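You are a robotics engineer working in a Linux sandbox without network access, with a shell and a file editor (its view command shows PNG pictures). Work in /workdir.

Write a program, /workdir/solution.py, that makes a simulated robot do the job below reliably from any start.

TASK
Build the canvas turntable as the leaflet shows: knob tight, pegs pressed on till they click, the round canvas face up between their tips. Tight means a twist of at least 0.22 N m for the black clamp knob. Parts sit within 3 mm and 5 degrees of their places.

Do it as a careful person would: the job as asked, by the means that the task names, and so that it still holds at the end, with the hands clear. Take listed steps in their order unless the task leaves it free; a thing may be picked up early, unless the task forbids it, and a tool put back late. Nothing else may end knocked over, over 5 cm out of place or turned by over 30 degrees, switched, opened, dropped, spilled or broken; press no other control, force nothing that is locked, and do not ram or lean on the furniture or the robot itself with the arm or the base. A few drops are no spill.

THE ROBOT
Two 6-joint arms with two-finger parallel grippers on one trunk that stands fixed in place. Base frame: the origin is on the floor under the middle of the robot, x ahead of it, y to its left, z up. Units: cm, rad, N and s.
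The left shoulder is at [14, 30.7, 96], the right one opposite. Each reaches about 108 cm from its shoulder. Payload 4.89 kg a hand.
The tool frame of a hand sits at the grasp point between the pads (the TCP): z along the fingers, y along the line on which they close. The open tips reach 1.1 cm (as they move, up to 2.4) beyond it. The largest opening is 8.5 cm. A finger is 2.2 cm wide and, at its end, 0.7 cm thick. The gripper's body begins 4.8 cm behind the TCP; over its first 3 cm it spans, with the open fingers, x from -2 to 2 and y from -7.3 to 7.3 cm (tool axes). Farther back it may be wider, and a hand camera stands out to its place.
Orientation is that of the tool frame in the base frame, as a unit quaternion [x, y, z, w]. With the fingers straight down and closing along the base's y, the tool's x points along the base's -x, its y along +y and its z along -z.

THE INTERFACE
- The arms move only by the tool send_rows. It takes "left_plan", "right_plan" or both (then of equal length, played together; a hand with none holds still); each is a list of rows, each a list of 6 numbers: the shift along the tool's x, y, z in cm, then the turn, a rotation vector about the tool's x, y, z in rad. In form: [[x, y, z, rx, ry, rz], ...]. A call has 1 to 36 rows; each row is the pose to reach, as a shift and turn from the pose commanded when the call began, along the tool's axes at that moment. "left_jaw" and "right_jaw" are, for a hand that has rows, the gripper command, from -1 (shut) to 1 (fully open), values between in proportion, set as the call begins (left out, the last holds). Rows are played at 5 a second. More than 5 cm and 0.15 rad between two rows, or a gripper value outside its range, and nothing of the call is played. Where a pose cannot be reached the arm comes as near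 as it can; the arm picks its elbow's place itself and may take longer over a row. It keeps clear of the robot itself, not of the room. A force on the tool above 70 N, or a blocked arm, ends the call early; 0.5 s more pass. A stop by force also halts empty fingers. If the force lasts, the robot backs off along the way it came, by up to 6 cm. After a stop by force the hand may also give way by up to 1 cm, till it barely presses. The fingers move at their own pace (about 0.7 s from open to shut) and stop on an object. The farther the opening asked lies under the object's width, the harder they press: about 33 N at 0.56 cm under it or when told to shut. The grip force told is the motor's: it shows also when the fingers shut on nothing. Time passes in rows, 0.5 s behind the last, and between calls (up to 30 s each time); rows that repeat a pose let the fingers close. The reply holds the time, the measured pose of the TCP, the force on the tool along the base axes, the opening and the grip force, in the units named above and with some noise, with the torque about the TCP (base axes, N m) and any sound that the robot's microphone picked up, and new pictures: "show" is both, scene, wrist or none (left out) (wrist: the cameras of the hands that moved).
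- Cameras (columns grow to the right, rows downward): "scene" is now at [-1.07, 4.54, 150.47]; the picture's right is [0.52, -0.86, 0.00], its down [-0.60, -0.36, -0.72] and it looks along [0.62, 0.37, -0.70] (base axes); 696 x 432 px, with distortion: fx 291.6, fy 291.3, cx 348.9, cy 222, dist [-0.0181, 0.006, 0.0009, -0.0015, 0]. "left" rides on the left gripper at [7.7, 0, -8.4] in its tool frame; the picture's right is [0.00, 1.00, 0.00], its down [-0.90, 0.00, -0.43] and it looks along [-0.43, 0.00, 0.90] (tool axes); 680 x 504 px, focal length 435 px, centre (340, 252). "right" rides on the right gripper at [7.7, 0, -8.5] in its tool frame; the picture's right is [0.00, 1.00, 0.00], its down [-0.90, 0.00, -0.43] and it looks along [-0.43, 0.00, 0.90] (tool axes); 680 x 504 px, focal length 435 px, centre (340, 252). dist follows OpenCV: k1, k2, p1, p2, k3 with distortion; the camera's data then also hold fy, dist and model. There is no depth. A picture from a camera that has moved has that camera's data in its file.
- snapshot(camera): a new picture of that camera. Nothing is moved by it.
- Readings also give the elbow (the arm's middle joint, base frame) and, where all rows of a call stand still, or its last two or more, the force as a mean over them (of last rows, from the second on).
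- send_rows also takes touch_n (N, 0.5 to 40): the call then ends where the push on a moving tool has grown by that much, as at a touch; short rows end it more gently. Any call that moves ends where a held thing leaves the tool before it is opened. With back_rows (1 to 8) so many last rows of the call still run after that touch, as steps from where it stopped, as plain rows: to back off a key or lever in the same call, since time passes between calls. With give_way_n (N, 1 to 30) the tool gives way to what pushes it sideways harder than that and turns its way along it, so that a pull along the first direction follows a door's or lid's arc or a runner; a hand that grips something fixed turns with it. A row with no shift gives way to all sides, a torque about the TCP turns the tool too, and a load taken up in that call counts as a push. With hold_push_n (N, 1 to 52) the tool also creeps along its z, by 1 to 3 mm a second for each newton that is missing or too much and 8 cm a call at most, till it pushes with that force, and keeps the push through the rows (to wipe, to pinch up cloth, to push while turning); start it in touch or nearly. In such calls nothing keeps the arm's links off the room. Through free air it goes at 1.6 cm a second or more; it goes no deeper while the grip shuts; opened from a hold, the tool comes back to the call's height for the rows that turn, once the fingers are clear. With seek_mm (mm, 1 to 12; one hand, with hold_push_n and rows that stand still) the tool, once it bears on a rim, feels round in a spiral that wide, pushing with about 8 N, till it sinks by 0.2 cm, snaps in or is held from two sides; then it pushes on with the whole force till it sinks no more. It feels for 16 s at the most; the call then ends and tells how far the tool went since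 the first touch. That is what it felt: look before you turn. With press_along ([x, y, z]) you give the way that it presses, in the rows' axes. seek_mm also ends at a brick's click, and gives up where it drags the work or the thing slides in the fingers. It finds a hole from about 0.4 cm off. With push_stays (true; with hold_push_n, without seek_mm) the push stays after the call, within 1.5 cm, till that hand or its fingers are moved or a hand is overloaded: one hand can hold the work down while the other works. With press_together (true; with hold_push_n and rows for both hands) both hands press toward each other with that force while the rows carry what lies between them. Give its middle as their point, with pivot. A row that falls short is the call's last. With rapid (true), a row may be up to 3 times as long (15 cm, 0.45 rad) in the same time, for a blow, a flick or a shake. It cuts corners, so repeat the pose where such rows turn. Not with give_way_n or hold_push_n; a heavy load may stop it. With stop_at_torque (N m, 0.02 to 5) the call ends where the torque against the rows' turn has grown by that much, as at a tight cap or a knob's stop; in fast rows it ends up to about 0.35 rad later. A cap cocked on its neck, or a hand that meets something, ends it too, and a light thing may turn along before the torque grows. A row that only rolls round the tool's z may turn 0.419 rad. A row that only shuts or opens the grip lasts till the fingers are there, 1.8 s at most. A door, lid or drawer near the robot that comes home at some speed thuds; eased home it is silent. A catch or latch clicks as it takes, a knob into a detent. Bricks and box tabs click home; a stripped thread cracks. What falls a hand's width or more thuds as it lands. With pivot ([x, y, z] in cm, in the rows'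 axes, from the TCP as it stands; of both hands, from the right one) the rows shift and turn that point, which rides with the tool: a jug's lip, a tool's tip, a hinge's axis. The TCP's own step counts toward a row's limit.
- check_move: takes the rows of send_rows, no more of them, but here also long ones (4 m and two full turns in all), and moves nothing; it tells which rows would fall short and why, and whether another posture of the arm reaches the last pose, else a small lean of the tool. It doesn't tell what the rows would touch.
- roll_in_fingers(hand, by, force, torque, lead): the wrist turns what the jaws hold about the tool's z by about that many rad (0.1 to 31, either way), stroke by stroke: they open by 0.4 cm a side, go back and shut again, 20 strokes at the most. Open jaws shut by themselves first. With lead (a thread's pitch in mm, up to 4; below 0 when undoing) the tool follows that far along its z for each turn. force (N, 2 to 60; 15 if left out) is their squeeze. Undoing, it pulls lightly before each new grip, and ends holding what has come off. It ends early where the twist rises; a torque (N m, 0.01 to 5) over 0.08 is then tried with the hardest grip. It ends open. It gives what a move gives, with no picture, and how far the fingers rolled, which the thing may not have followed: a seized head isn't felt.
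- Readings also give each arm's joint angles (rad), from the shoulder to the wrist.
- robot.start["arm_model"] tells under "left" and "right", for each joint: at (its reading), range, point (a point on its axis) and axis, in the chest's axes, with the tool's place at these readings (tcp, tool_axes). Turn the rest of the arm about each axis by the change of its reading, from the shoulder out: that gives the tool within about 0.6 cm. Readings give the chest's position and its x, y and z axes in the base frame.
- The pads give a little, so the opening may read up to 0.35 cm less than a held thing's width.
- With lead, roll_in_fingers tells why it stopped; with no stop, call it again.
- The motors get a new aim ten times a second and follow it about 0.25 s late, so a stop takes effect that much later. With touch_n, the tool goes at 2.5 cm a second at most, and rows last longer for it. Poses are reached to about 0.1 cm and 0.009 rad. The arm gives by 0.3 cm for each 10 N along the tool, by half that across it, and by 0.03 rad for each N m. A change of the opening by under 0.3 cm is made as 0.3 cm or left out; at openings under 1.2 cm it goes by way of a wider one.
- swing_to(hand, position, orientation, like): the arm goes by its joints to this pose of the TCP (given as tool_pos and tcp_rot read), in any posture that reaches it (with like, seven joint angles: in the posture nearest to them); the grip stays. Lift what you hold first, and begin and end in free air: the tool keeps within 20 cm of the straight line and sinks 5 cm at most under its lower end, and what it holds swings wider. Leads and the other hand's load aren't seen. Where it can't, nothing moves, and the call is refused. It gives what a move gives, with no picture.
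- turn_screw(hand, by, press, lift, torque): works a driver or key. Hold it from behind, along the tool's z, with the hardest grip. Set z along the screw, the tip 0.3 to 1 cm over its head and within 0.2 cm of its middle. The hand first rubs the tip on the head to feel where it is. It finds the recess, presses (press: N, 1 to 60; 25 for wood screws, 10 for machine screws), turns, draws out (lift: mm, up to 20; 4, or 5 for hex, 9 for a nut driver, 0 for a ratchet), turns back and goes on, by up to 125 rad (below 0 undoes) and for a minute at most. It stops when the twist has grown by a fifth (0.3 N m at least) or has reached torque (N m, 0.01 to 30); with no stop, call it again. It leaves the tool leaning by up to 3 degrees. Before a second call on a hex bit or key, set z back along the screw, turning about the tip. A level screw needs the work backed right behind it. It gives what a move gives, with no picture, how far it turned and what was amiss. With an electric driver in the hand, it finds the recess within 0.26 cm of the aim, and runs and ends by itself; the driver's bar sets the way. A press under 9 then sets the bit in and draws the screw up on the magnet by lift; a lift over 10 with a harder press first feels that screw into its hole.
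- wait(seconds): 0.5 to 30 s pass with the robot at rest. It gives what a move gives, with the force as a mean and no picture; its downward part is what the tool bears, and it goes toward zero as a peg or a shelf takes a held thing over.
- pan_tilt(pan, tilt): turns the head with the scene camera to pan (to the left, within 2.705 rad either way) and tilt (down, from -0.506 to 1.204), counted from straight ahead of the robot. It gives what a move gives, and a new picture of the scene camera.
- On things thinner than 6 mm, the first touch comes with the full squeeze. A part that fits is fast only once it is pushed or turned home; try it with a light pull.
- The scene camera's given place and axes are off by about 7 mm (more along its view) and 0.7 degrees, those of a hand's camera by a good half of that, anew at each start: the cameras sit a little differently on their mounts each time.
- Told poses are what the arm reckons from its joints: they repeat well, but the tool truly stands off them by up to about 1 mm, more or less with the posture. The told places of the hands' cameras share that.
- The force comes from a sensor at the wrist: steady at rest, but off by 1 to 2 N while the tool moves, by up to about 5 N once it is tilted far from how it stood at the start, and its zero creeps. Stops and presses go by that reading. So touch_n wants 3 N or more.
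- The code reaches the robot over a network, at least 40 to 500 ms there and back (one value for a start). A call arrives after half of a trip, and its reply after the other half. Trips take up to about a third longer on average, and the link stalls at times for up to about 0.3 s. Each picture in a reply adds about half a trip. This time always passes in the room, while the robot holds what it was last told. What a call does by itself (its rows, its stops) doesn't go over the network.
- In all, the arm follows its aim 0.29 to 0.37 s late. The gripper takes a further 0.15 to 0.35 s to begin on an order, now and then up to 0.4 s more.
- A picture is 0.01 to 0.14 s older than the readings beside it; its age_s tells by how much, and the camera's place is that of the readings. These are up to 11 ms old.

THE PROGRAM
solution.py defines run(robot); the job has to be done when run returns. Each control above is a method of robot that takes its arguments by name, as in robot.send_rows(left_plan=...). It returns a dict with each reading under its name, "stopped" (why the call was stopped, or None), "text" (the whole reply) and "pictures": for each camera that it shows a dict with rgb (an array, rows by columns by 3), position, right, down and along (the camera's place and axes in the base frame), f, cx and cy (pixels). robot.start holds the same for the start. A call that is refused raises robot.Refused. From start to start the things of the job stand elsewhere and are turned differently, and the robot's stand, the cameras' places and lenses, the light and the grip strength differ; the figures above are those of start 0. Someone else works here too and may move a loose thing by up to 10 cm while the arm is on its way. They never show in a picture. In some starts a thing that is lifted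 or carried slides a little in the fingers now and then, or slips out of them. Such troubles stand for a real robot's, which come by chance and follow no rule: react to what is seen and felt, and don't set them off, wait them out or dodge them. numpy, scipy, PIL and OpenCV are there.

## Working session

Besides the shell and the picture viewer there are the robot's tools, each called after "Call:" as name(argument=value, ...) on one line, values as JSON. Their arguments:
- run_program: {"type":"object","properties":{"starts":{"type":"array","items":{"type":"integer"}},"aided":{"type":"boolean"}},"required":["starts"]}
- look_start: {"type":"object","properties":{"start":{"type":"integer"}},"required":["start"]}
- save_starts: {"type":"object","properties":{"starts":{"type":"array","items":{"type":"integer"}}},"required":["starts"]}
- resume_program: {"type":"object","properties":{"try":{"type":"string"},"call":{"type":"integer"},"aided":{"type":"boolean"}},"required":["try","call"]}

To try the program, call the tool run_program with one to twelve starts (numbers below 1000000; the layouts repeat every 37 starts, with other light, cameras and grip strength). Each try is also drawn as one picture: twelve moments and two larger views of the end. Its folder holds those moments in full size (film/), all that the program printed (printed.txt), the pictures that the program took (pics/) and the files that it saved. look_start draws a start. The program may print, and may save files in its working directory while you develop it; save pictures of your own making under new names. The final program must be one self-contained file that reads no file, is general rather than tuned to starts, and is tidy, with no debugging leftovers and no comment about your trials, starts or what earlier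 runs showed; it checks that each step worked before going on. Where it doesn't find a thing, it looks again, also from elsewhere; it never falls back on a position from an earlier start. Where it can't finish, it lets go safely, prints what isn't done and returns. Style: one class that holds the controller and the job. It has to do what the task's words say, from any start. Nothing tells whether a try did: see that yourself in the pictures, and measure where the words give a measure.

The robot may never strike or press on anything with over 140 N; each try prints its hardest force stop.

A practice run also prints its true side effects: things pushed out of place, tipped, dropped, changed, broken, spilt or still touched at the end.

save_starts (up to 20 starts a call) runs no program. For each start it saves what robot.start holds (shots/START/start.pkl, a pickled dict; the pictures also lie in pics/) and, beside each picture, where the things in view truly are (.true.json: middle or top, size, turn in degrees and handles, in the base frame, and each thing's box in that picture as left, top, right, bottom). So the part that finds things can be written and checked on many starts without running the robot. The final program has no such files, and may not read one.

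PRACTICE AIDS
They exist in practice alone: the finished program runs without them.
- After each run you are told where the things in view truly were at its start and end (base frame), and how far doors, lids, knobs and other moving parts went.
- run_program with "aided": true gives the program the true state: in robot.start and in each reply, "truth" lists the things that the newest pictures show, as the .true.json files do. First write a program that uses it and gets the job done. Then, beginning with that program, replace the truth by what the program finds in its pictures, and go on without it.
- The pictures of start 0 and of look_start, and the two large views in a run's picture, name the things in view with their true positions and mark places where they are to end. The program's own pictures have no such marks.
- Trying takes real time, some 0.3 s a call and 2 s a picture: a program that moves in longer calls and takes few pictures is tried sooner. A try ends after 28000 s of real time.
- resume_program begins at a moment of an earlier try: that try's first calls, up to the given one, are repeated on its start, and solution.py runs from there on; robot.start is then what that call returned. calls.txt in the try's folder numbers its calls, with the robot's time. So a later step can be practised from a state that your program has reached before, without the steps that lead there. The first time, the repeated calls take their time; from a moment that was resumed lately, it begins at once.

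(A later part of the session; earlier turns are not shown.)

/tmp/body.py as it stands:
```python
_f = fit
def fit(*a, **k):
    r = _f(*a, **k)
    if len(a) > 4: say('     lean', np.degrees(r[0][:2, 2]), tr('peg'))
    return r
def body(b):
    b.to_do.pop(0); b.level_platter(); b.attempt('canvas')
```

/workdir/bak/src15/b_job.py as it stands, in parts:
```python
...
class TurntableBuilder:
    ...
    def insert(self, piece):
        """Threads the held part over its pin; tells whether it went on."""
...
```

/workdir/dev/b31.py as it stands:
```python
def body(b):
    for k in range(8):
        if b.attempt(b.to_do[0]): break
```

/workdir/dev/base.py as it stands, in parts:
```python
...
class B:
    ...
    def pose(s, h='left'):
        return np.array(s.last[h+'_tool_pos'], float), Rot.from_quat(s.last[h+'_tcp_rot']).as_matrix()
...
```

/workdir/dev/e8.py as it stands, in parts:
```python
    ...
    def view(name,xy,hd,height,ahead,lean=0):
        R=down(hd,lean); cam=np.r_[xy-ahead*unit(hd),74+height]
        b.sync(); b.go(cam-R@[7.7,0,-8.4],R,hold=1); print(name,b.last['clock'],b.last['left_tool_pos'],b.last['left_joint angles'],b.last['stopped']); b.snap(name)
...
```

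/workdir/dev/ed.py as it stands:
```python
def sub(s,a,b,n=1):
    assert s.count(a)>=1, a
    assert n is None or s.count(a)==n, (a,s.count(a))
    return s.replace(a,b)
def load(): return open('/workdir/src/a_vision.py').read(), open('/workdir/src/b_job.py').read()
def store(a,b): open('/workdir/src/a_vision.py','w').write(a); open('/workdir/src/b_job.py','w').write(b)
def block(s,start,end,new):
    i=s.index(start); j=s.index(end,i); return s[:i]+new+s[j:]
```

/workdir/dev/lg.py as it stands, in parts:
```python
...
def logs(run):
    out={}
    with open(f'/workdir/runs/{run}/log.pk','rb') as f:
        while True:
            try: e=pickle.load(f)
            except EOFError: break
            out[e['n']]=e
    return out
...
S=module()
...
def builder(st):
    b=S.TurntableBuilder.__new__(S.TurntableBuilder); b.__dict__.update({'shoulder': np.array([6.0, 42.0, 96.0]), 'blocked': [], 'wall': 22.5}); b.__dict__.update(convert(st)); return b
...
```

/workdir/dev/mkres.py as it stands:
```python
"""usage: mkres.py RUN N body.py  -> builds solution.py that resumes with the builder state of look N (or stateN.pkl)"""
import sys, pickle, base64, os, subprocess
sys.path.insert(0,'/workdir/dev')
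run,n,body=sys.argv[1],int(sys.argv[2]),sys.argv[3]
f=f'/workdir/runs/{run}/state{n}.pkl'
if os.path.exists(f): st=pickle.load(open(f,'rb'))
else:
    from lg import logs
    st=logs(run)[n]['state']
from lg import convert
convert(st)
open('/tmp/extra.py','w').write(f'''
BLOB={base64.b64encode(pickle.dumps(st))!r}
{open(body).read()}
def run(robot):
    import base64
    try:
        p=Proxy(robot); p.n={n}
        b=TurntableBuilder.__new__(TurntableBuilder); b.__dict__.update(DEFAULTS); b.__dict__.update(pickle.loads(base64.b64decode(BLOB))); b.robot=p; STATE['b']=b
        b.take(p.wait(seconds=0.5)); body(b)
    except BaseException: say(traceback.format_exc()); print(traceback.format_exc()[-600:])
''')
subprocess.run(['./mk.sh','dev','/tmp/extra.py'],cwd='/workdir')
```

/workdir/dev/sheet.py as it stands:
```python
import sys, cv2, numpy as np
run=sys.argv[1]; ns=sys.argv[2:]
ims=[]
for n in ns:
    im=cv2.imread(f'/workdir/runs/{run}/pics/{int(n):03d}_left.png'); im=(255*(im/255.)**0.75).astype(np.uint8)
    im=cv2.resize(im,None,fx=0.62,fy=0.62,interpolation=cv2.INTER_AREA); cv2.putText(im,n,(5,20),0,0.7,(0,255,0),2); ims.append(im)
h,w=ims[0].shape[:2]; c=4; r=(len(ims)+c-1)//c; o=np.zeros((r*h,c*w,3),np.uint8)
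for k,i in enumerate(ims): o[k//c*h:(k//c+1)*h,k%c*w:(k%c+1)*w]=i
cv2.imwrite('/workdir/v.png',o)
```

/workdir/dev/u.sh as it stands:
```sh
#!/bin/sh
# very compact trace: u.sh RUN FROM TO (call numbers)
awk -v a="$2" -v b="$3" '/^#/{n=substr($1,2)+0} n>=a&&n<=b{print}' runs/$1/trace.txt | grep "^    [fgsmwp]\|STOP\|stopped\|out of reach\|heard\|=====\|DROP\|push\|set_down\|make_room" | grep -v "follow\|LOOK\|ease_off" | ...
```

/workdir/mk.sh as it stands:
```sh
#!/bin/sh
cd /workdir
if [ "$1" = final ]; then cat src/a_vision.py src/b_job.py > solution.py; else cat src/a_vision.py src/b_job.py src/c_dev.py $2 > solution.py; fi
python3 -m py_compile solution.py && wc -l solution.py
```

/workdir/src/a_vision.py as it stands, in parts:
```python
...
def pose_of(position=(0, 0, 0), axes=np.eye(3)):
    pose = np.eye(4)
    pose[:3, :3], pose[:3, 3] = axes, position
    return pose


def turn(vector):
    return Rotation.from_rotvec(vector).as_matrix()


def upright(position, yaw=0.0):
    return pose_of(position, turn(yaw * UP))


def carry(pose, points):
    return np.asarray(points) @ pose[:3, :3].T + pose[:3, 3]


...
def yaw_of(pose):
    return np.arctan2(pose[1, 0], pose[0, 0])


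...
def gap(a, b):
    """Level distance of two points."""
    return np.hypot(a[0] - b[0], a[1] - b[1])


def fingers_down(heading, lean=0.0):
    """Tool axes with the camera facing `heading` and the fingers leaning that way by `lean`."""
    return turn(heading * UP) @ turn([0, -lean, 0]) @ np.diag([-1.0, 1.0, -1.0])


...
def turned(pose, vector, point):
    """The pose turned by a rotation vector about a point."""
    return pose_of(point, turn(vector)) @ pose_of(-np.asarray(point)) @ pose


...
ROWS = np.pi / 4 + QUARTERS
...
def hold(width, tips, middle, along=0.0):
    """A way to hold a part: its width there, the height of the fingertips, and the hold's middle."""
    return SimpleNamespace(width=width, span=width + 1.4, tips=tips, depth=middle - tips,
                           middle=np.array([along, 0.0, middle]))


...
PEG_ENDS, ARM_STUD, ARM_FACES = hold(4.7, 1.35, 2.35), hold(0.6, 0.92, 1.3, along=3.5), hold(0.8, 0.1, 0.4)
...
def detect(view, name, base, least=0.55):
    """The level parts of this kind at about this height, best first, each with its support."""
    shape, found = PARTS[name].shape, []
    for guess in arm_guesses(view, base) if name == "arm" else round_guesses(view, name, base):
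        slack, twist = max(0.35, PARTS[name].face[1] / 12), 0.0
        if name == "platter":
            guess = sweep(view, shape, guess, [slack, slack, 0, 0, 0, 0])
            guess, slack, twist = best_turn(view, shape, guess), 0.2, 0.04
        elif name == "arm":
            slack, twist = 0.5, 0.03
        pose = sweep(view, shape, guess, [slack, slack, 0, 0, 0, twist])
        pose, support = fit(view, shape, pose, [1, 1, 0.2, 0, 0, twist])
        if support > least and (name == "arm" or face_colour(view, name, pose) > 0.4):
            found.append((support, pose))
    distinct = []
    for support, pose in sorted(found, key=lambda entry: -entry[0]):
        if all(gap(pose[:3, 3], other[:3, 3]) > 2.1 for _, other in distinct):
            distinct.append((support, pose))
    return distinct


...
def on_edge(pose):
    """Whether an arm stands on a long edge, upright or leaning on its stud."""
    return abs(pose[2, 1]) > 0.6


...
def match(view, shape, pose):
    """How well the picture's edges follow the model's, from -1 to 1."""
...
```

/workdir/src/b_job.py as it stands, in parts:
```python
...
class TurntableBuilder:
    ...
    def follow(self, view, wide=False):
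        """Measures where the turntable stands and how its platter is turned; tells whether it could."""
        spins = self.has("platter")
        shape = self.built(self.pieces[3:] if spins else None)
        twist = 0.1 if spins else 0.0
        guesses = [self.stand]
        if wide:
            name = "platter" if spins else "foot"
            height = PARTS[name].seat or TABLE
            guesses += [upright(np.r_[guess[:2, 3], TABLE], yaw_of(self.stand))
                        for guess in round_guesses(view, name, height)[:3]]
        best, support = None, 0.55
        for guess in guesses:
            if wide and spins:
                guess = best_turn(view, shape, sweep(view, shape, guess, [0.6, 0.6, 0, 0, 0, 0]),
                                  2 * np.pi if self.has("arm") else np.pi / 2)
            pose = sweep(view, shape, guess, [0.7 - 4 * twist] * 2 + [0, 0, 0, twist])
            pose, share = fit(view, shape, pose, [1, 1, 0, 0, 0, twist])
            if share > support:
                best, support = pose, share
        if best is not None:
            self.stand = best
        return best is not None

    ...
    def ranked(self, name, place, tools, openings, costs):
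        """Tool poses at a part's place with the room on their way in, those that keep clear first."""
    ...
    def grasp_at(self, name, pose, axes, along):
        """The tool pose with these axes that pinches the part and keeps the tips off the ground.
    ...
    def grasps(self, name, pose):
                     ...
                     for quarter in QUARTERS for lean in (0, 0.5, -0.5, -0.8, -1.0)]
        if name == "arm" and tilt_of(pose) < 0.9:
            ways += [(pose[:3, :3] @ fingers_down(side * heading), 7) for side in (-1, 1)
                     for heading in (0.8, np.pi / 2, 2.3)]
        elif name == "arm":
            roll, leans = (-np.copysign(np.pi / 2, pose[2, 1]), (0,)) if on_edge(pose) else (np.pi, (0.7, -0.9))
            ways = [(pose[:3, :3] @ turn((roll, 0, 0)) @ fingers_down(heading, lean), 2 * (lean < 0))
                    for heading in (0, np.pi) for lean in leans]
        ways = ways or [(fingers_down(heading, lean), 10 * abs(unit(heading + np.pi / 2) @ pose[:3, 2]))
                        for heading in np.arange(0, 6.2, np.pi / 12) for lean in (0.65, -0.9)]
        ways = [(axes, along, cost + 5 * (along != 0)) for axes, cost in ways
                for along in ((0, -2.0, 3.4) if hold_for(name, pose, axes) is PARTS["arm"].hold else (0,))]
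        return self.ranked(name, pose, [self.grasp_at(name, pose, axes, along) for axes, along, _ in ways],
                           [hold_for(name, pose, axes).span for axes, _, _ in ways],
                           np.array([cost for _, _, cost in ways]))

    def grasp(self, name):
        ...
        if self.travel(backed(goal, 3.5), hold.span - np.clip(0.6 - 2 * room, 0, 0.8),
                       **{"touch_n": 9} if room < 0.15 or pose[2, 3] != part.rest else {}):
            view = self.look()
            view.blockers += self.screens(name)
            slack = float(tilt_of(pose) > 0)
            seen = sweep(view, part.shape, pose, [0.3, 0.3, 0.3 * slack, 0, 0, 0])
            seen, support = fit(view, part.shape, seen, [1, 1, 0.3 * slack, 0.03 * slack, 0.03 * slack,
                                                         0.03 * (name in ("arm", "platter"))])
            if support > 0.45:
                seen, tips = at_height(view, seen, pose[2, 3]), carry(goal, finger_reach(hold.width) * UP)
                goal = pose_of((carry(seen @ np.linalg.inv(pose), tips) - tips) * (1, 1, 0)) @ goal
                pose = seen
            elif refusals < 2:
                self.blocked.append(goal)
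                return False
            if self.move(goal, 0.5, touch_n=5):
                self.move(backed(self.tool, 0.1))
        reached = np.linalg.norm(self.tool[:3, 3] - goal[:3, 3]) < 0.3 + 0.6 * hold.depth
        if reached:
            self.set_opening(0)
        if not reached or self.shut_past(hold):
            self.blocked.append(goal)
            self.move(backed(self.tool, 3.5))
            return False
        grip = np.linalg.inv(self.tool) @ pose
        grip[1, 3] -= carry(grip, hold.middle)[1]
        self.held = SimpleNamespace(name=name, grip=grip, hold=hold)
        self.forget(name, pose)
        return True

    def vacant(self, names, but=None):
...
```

```bash
cd /workdir; python3 dev/sheet.py 039_start147 140 144 146 149 152 154 160 162; cat > dev/t60.py <<'E'
import sys,copy; sys.path.insert(0,'/workdir/dev')
from lg import *
L=logs('036_start136'); st=L[min(k for k in L if k>127)]['state']
def test(b,pose):
    roll=-np.copysign(np.pi/2,pose[2,1])
    for extra in (0,0.3,-0.3,0.5,-0.5,0.65,-0.65):
        row=[]
        for heading in (0,np.pi):
            for lean in (0,0.6,-0.6,-0.9):
                for along in (0,-2.0):
                    axes=pose[:3,:3]@S.turn((roll+extra,0,0))@S.fingers_down(heading,lean)
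                    t=b.grasp_at('arm',pose,axes,along); row.append(b.ranked('arm',pose,[t],[2.2],np.zeros(1))[0][1])
        print(extra,np.round(row,1))
b=builder(copy.deepcopy(st)); pose=min(b.loose['arm'],key=lambda p:S.gap(p[:3,3],(53,52)))
print(pose.round(2),b.pieces,b.stand[:3,3],np.degrees(S.yaw_of(b.stand))); test(b,pose)
b.loose['arm']=[p for p in b.loose['arm'] if p is not pose]
b.stand=S.upright((64.15,52.2,74),np.radians(7)); b.pieces=b.pieces[:4]+[('arm',7.2,4.8,S.ROWS[0]),('arm',7.2,4.8,S.ROWS[2])]
for s in (1,-1):
    p=S.upright((54.6,53.1,75.1),np.radians(-102))@S.pose_of(axes=S.turn((s*np.pi/2,0,0)))@S.pose_of((-0.9,0,-0.85)); print(p[:3,3]); test(b,p)
E
python3 dev/t60.py
```

```text
[[-0.58  0.    0.81 53.05]
 [-0.81 -0.   -0.58 52.83]
 [ 0.   -1.    0.   75.08]
 [ 0.    0.    0.    1.  ]] [('foot', 0.0, 0.0, 0.0), ('washer', 3.0, 0.0, 0.0), ('bearing', 3.4000000000000057, 0.0, 0.0), ('platter', 4.400000000000006, 0.0, 0.0), ('arm', 7.200000000000003, 4.8, np.float64(0.7853981633974483))] [61.51 46.05 74.  ] 12.699650168471631
0 [ 0.   0.1 -0.1  0.4 -0.1 -0.1 -0.3 -0.3  0.   0.1 -0.1 -0.1 -0.1  0.4 -0.3  1.2]
0.3 [ 0.4  0.4  0.7  1.3  0.4  0.   0.5 -0.   0.4  0.4  0.4  0.   0.7  1.3  0.9  1. ]
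-0.3 [-0.1 -0.  -0.3 -0.1 -0.3 -0.6 -0.3 -0.7 -0.1 -0.  -0.3 -0.6 -0.3 -0.1 -0.1  0.5]
0.5 [1.3 1.4 1.2 1.2 1.2 1.  0.7 0.7 1.3 1.4 1.2 1.  1.2 1.2 0.4 0.2]
-0.5 [-1.  -0.3 -1.  -0.2 -1.4 -1.5 -0.7 -2.1 -1.  -0.3 -1.4 -1.5 -1.  -0.2 -0.3 -0.3]
0.65 [ 1.   1.   0.4  0.4 -1.1  0.6 -0.8 -0.8  1.   1.  -1.1  0.6  0.4  0.4 -0.1 -0.1]
-0.65 [-2.  -1.  -2.  -1.1 -2.1 -2.1 -1.4 -2.9 -2.  -1.  -2.1 -2.1 -2.  -1.1 -1.  -1.9]
[55.62 53.8  75.1 ]
0 [-0.3 -0.3 -0.3 -0.1 -0.4 -0.3 -0.3 -0.3 -0.3 -0.3 -0.4 -0.3 -0.3 -0.1 -0.3 -0.2]
0.3 [-0.2 -0.2 -0.2 -0.2 -0.2 -0.2 -0.1 -0.1 -0.2 -0.2 -0.2 -0.2 -0.2 -0.2 -0.1 -0.1]
-0.3 [-0.3 -0.3 -0.5 -0.3 -1.3 -0.9 -2.5 -2.2 -0.3 -0.3 -1.3 -0.9 -0.5 -0.3 -0.5 -0.3]
0.5 [ 0.4  0.4  0.3  0.5  0.4 -0.1  0.5  0.1  0.4  0.4  0.4 -0.1  0.3  0.5  0.2  0.2]
-0.5 [-1.1 -1.2 -1.5 -0.9 -2.6 -2.  -3.8 -3.5 -1.1 -1.2 -2.6 -2.  -1.5 -0.9 -1.2 -2. ]
0.65 [ 0.7  0.7  0.5  0.5  0.6  0.6 -0.2 -0.3  0.7  0.7  0.6  0.6  0.5  0.5 -0.1 -0.1]
-0.65 [-2.7 -2.2 -2.1 -1.8 -3.  -2.9 -4.2 -4.4 -2.7 -2.2 -3.  -2.9 -2.1 -1.8 -2.5 -3.5]
[53.96 54.16 75.1 ]
0 [ 0.1  0.  -0.1  0.  -0.3 -0.1 -0.3 -0.3  0.1  0.  -0.3 -0.1 -0.1  0.  -0.3  0.3]
0.3 [-0.1 -0.1  0.   0.6  0.1 -0.1  0.3 -0.  -0.1 -0.1  0.1 -0.1  0.   0.6  0.2  0.6]
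-0.3 [-0.  -0.1 -0.3 -0.1 -0.7 -0.6 -1.7 -1.4 -0.  -0.1 -0.7 -0.6 -0.3 -0.1 -0.2  0.3]
0.5 [0.9 0.9 0.7 0.7 0.8 0.7 0.8 0.7 0.9 0.9 0.8 0.7 0.7 0.7 0.2 0.2]
-0.5 [-0.7 -1.1 -1.4 -0.7 -2.1 -1.6 -3.2 -2.8 -0.7 -1.1 -2.1 -1.6 -1.4 -0.7 -0.7 -1.5]
0.65 [ 1.2  0.7  0.5  0.3  1.2  1.2 -0.2 -0.3  1.2  0.7  1.2  1.2  0.5  0.3 -0.1 -0.1]
-0.65 [-2.1 -2.1 -2.1 -1.6 -3.  -2.8 -3.8 -3.6 -2.1 -2.1 -3.  -2.8 -2.1 -1.6 -2.1 -3.3]
```

View /workdir/v.png

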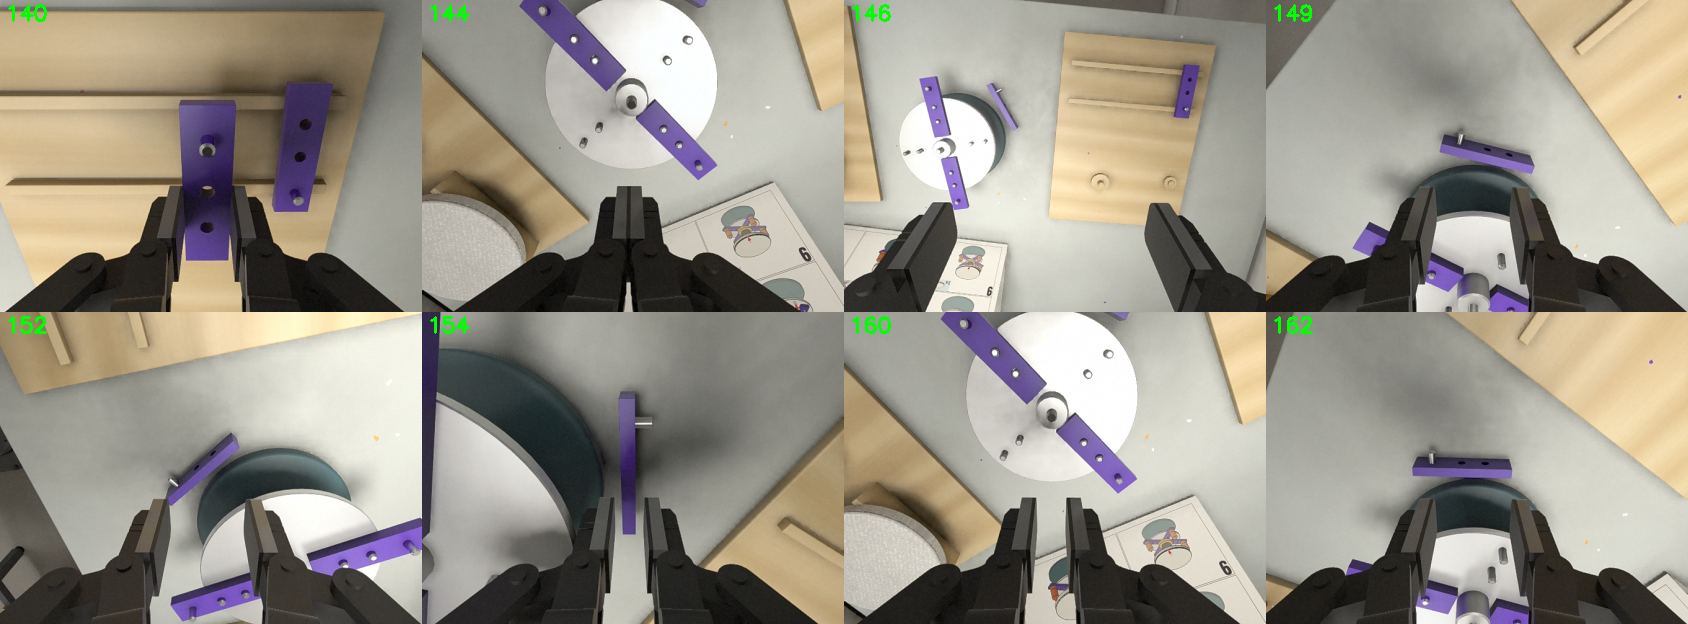

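```bash
cd /workdir/dev; cat > e51.py <<'E'
from ed import *
a,b=load()
b=sub(b,'''        best, support = None, 0.55
''','''        best, support = None, 0.46 if spins else 0.55
''')
b=block(b,'''        elif name == "arm":
            roll, leans''','''        ways = ways or [''','''        elif name == "arm" and on_edge(pose):
            ways = [(pose[:3, :3] @ turn((aside - np.copysign(np.pi / 2, pose[2, 1]), 0, 0))
                     @ fingers_down(heading), 5 * abs(aside))
                    for heading in (0, np.pi) for aside in (0, 0.55, -0.55)]
            ways = [way for way in ways if way[0][2, 2] < -0.6]
        elif name == "arm":
            ways = [(pose[:3, :3] @ turn((np.pi, 0, 0)) @ fingers_down(heading, lean), 2 * (lean < 0))
                    for heading in (0, np.pi) for lean in (0.7, -0.9)]
''')
b=sub(b,'''        grip = np.linalg.inv(self.tool) @ pose
        grip[1, 3] -= carry(grip, hold.middle)[1]
        self.held = SimpleNamespace(name=name, grip=grip, hold=hold)
''','''        grip = np.linalg.inv(self.tool) @ pose
        if hold is ARM_FACES:
            grip = turned(grip, np.cross(grip[:3, 2], (0, np.sign(grip[1, 2]), 0)), carry(grip, hold.middle))
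        grip[1, 3] -= carry(grip, hold.middle)[1]
        self.held = SimpleNamespace(name=name, grip=grip, hold=hold)
''')
store(a,b)
E
python3 e51.py; cd ..; python3 - <<'E'
import glob,re,numpy as np,collections
d=collections.defaultdict(list)
for f in glob.glob('/workdir/runs/0[23]*/trace.txt'):
    if f.split('/')[-2][:3]<'022': continue
    for l in open(f):
        m=re.match(r'    (canvas_offset|pick_canvas|seated|grasp|measure_grip|follow) (.*?) -> (.*?) sup \[([^\]]*)\]',l)
        if not m: continue
        s=[float(x) for x in m[4].split()]
        if not s: continue
        if m[1]=='canvas_offset': d['offset pegs' if len(s)>1 else 'offset1'].append(s[-2] if len(s)>1 else s[-1])
        elif m[1]=='pick_canvas': d['pick'].append(s[-1])
        elif m[1]=='seated' and m[3]=='True': d['seated '+m[2].split()[0]].append(s[-1])
        elif m[1]=='grasp' and m[3]=='True': d['grasp '+m[2]].append(s[-1])
        elif m[1]=='follow' and m[3]=='True' and l.rstrip().endswith(')]') and l.count('[(')==1: d['follow foot'].append(s[-1])
for k,v in sorted(d.items()): print(k,len(v),np.percentile(v,[0,3,10,50]).round(2))
E
python3 dev/mkres.py 036_start136 121 dev/b31.py
```

```text
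follow foot 279 [0.6  0.68 0.75 0.86]
grasp (arm) 185 [0.72 0.74 0.81 0.88]
grasp (bearing) 47 [0.61 0.62 0.65 0.71]
grasp (knob) 52 [0.46 0.59 0.75 0.82]
grasp (peg) 182 [0.5  0.64 0.72 0.8 ]
grasp (platter) 49 [0.68 0.7  0.72 0.76]
grasp (ring) 43 [0.62 0.64 0.66 0.71]
grasp (washer) 63 [0.52 0.57 0.64 0.73]
offset pegs 30 [0.53 0.55 0.59 0.66]
pick 30 [0.6  0.63 0.66 0.78]
seated ((arm 146 [0.67 0.7  0.72 0.77]
seated ((bearing 39 [0.76 0.77 0.83 0.92]
seated ((knob 33 [0.78 0.79 0.8  0.88]
seated ((peg 125 [0.68 0.73 0.77 0.84]
seated ((platter 38 [0.67 0.68 0.71 0.77]
seated ((ring 34 [0.68 0.69 0.72 0.77]
seated ((washer 39 [0.86 0.86 0.86 0.89]
2018 solution.py
```

Call:
resume_program(try="036_start136", call=121, aided=true)

```text
start 136: the program ran to its end; ended at 364 s after 40 calls; force stops 0; side effects: none; picture: runs/041_start136/film.png
truly, at the start (base frame, cm): turntable foot middle [61.5, 46.1, 77.2], turned -43.0 degrees; bronze thrust washer middle [42.2, 80.7, 75.9], turned -41.0 degrees; ball bearing middle [71.7, 32.8, 75.4], turned -45.0 degrees; aluminium platter middle [52.2, 73.5, 78.7], turned -21.0 degrees; purple turntable arm middle [32.7, 68.5, 76.6], turned 49.0 degrees; purple turntable arm middle [36.8, 65.0, 76.6], turned -131.0 degrees; purple turntable arm middle [40.8, 61.5, 76.6], turned -131.0 degrees; purple turntable arm middle [44.9, 58.0, 76.6], turned 49.0 degrees; yellow clamp ring middle [77.2, 27.3, 75.5], turned -45.0 degrees; round blank canvas middle [87.3, 35.6, 79.7], turned -45.0 degrees; black clamp knob middle [83.3, 21.1, 75.8], turned -45.0 degrees; orange canvas peg middle [67.0, 26.9, 77.2], turned -45.0 degrees; orange canvas peg middle [70.8, 23.0, 77.2], turned -45.0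 degrees; orange canvas peg middle [74.6, 19.2, 77.2], turned -45.0 degrees; orange canvas peg middle [78.5, 15.4, 77.2], turned -45.0 degrees; arm board middle [44.3, 69.7, 75.4], turned -41.0 degrees
truly, at the end (base frame, cm): turntable foot middle [61.5, 46.1, 77.2], turned -43.0 degrees; aluminium platter middle [61.5, 46.1, 81.4], turned -33.0 degrees; purple turntable arm middle [58.5, 41.3, 82.1], turned -123.0 degrees; purple turntable arm middle [64.6, 50.9, 82.1], turned 58.0 degrees; yellow clamp ring middle [77.2, 27.3, 75.5], turned -45.0 degrees; round blank canvas middle [87.3, 35.6, 79.7], turned -45.0 degrees; black clamp knob middle [83.3, 21.1, 75.8], turned -45.0 degrees; orange canvas peg middle [67.0, 26.9, 77.2], turned -45.0 degrees; orange canvas peg middle [70.8, 23.0, 77.2], turned -45.0 degrees; orange canvas peg middle [74.6, 19.2, 77.2], turned -45.0 degrees; orange canvas peg middle [78.5, 15.4, 77.2], turned -45.0 degrees; canvas board middle [82.0, 30.3, 76.4], turned -45.0 degrees; turntable leaflet middle [84.2, 73.1, 87.3], turned -45.0 degrees; arm board middle [44.3, 69.7, 75.4], turned -41.0 degrees
arm FAILED@142 arm@161
```

```bash
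cd /workdir; sh dev/u.sh 041_start136 121 145 | cut -c1-140; python3 - <<'E'
p='src/b_job.py'; s=open(p).read()
old='''            if support > 0.45:
                self.stand, view.blockers[-1] = stand, (pegs, stand)
'''
assert s.count(old)==1
open(p,'w').write(s.replace(old,old.replace('0.45','0.4')))
E
./mk.sh final; awk 'length>112' solution.py; python3 -m pyflakes solution.py 2>&1 | head; grep -n "open(\|pickle\|truth\|say(" solution.py; rm -rf bak/src42; cp -r src bak/src42; cp solution.py bak/solution42.py; diff bak/solution39.py solution.py
```

```text
 find (arm) -> P[53.02 52.84 75.17] yaw-125.5 tilt89.6 ([52.4, 52.2, 75.1], -125.0, 90)
 grasp (arm) -> True 
 measure_grip (~) -> True grip [0.1 0.4 2.13] tilt [ -0. -57.3] at [51.3 53.93 78.3 ] true ([50.8, 53.3, 78.2], -125.0, 123)
#136 CHECK can_reach<first_in_reach<set_down every row is in reach
#137 travel<set_down<add n23 l[42.53, 71.47, 80.53] F[2.7, -0.1, -0.2] w0.81
#138 move<set_down<add n14 {'touch_n': 4} l[42.53, 71.57, 77.56] F[3.1, 0.0, 0.3] w0.81 STOP: 
#139 set_opening<release<set_down n1 {'left_jaw': -0.48} l[42.53, 71.57, 77.6] F[3.8, -0.5, 2.9] w2.25
#140 move<set_down<add n6 l[39.08, 71.35, 81.09] F[3.5, -0.1, -0.5] w2.25
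 set_down () -> None 
===== arm FAILED@142
 find (arm) -> P[37.35 65.66 75.7 ] yaw-130.8 tilt0.0 ([36.7, 65.0, 76.6], -131.0, 0)
1906 solution.py
python3.13: No module named pyflakes
1083c1083
<         best, support = None, 0.55
---
>         best, support = None, 0.46 if spins else 0.55
1311a1312,1316
>         elif name == "arm" and on_edge(pose):
>             ways = [(pose[:3, :3] @ turn((aside - np.copysign(np.pi / 2, pose[2, 1]), 0, 0))
>                      @ fingers_down(heading), 5 * abs(aside))
>                     for heading in (0, np.pi) for aside in (0, 0.55, -0.55)]
>             ways = [way for way in ways if way[0][2, 2] < -0.6]
1313,1315c1318,1319
<             roll, leans = (-np.copysign(np.pi / 2, pose[2, 1]), (0,)) if on_edge(pose) else (np.pi, (0.7, -0.9))
<             ways = [(pose[:3, :3] @ turn((roll, 0, 0)) @ fingers_down(heading, lean), 2 * (lean < 0))
<                     for heading in (0, np.pi) for lean in leans]
---
>             ways = [(pose[:3, :3] @ turn((np.pi, 0, 0)) @ fingers_down(heading, lean), 2 * (lean < 0))
>                     for heading in (0, np.pi) for lean in (0.7, -0.9)]
1358a1363,1364
>         if hold is ARM_FACES:
>             grip = turned(grip, np.cross(grip[:3, 2], (0, np.sign(grip[1, 2]), 0)), carry(grip, hold.middle))
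1758c1764
<             if support > 0.45:
---
>             if support > 0.4:
```

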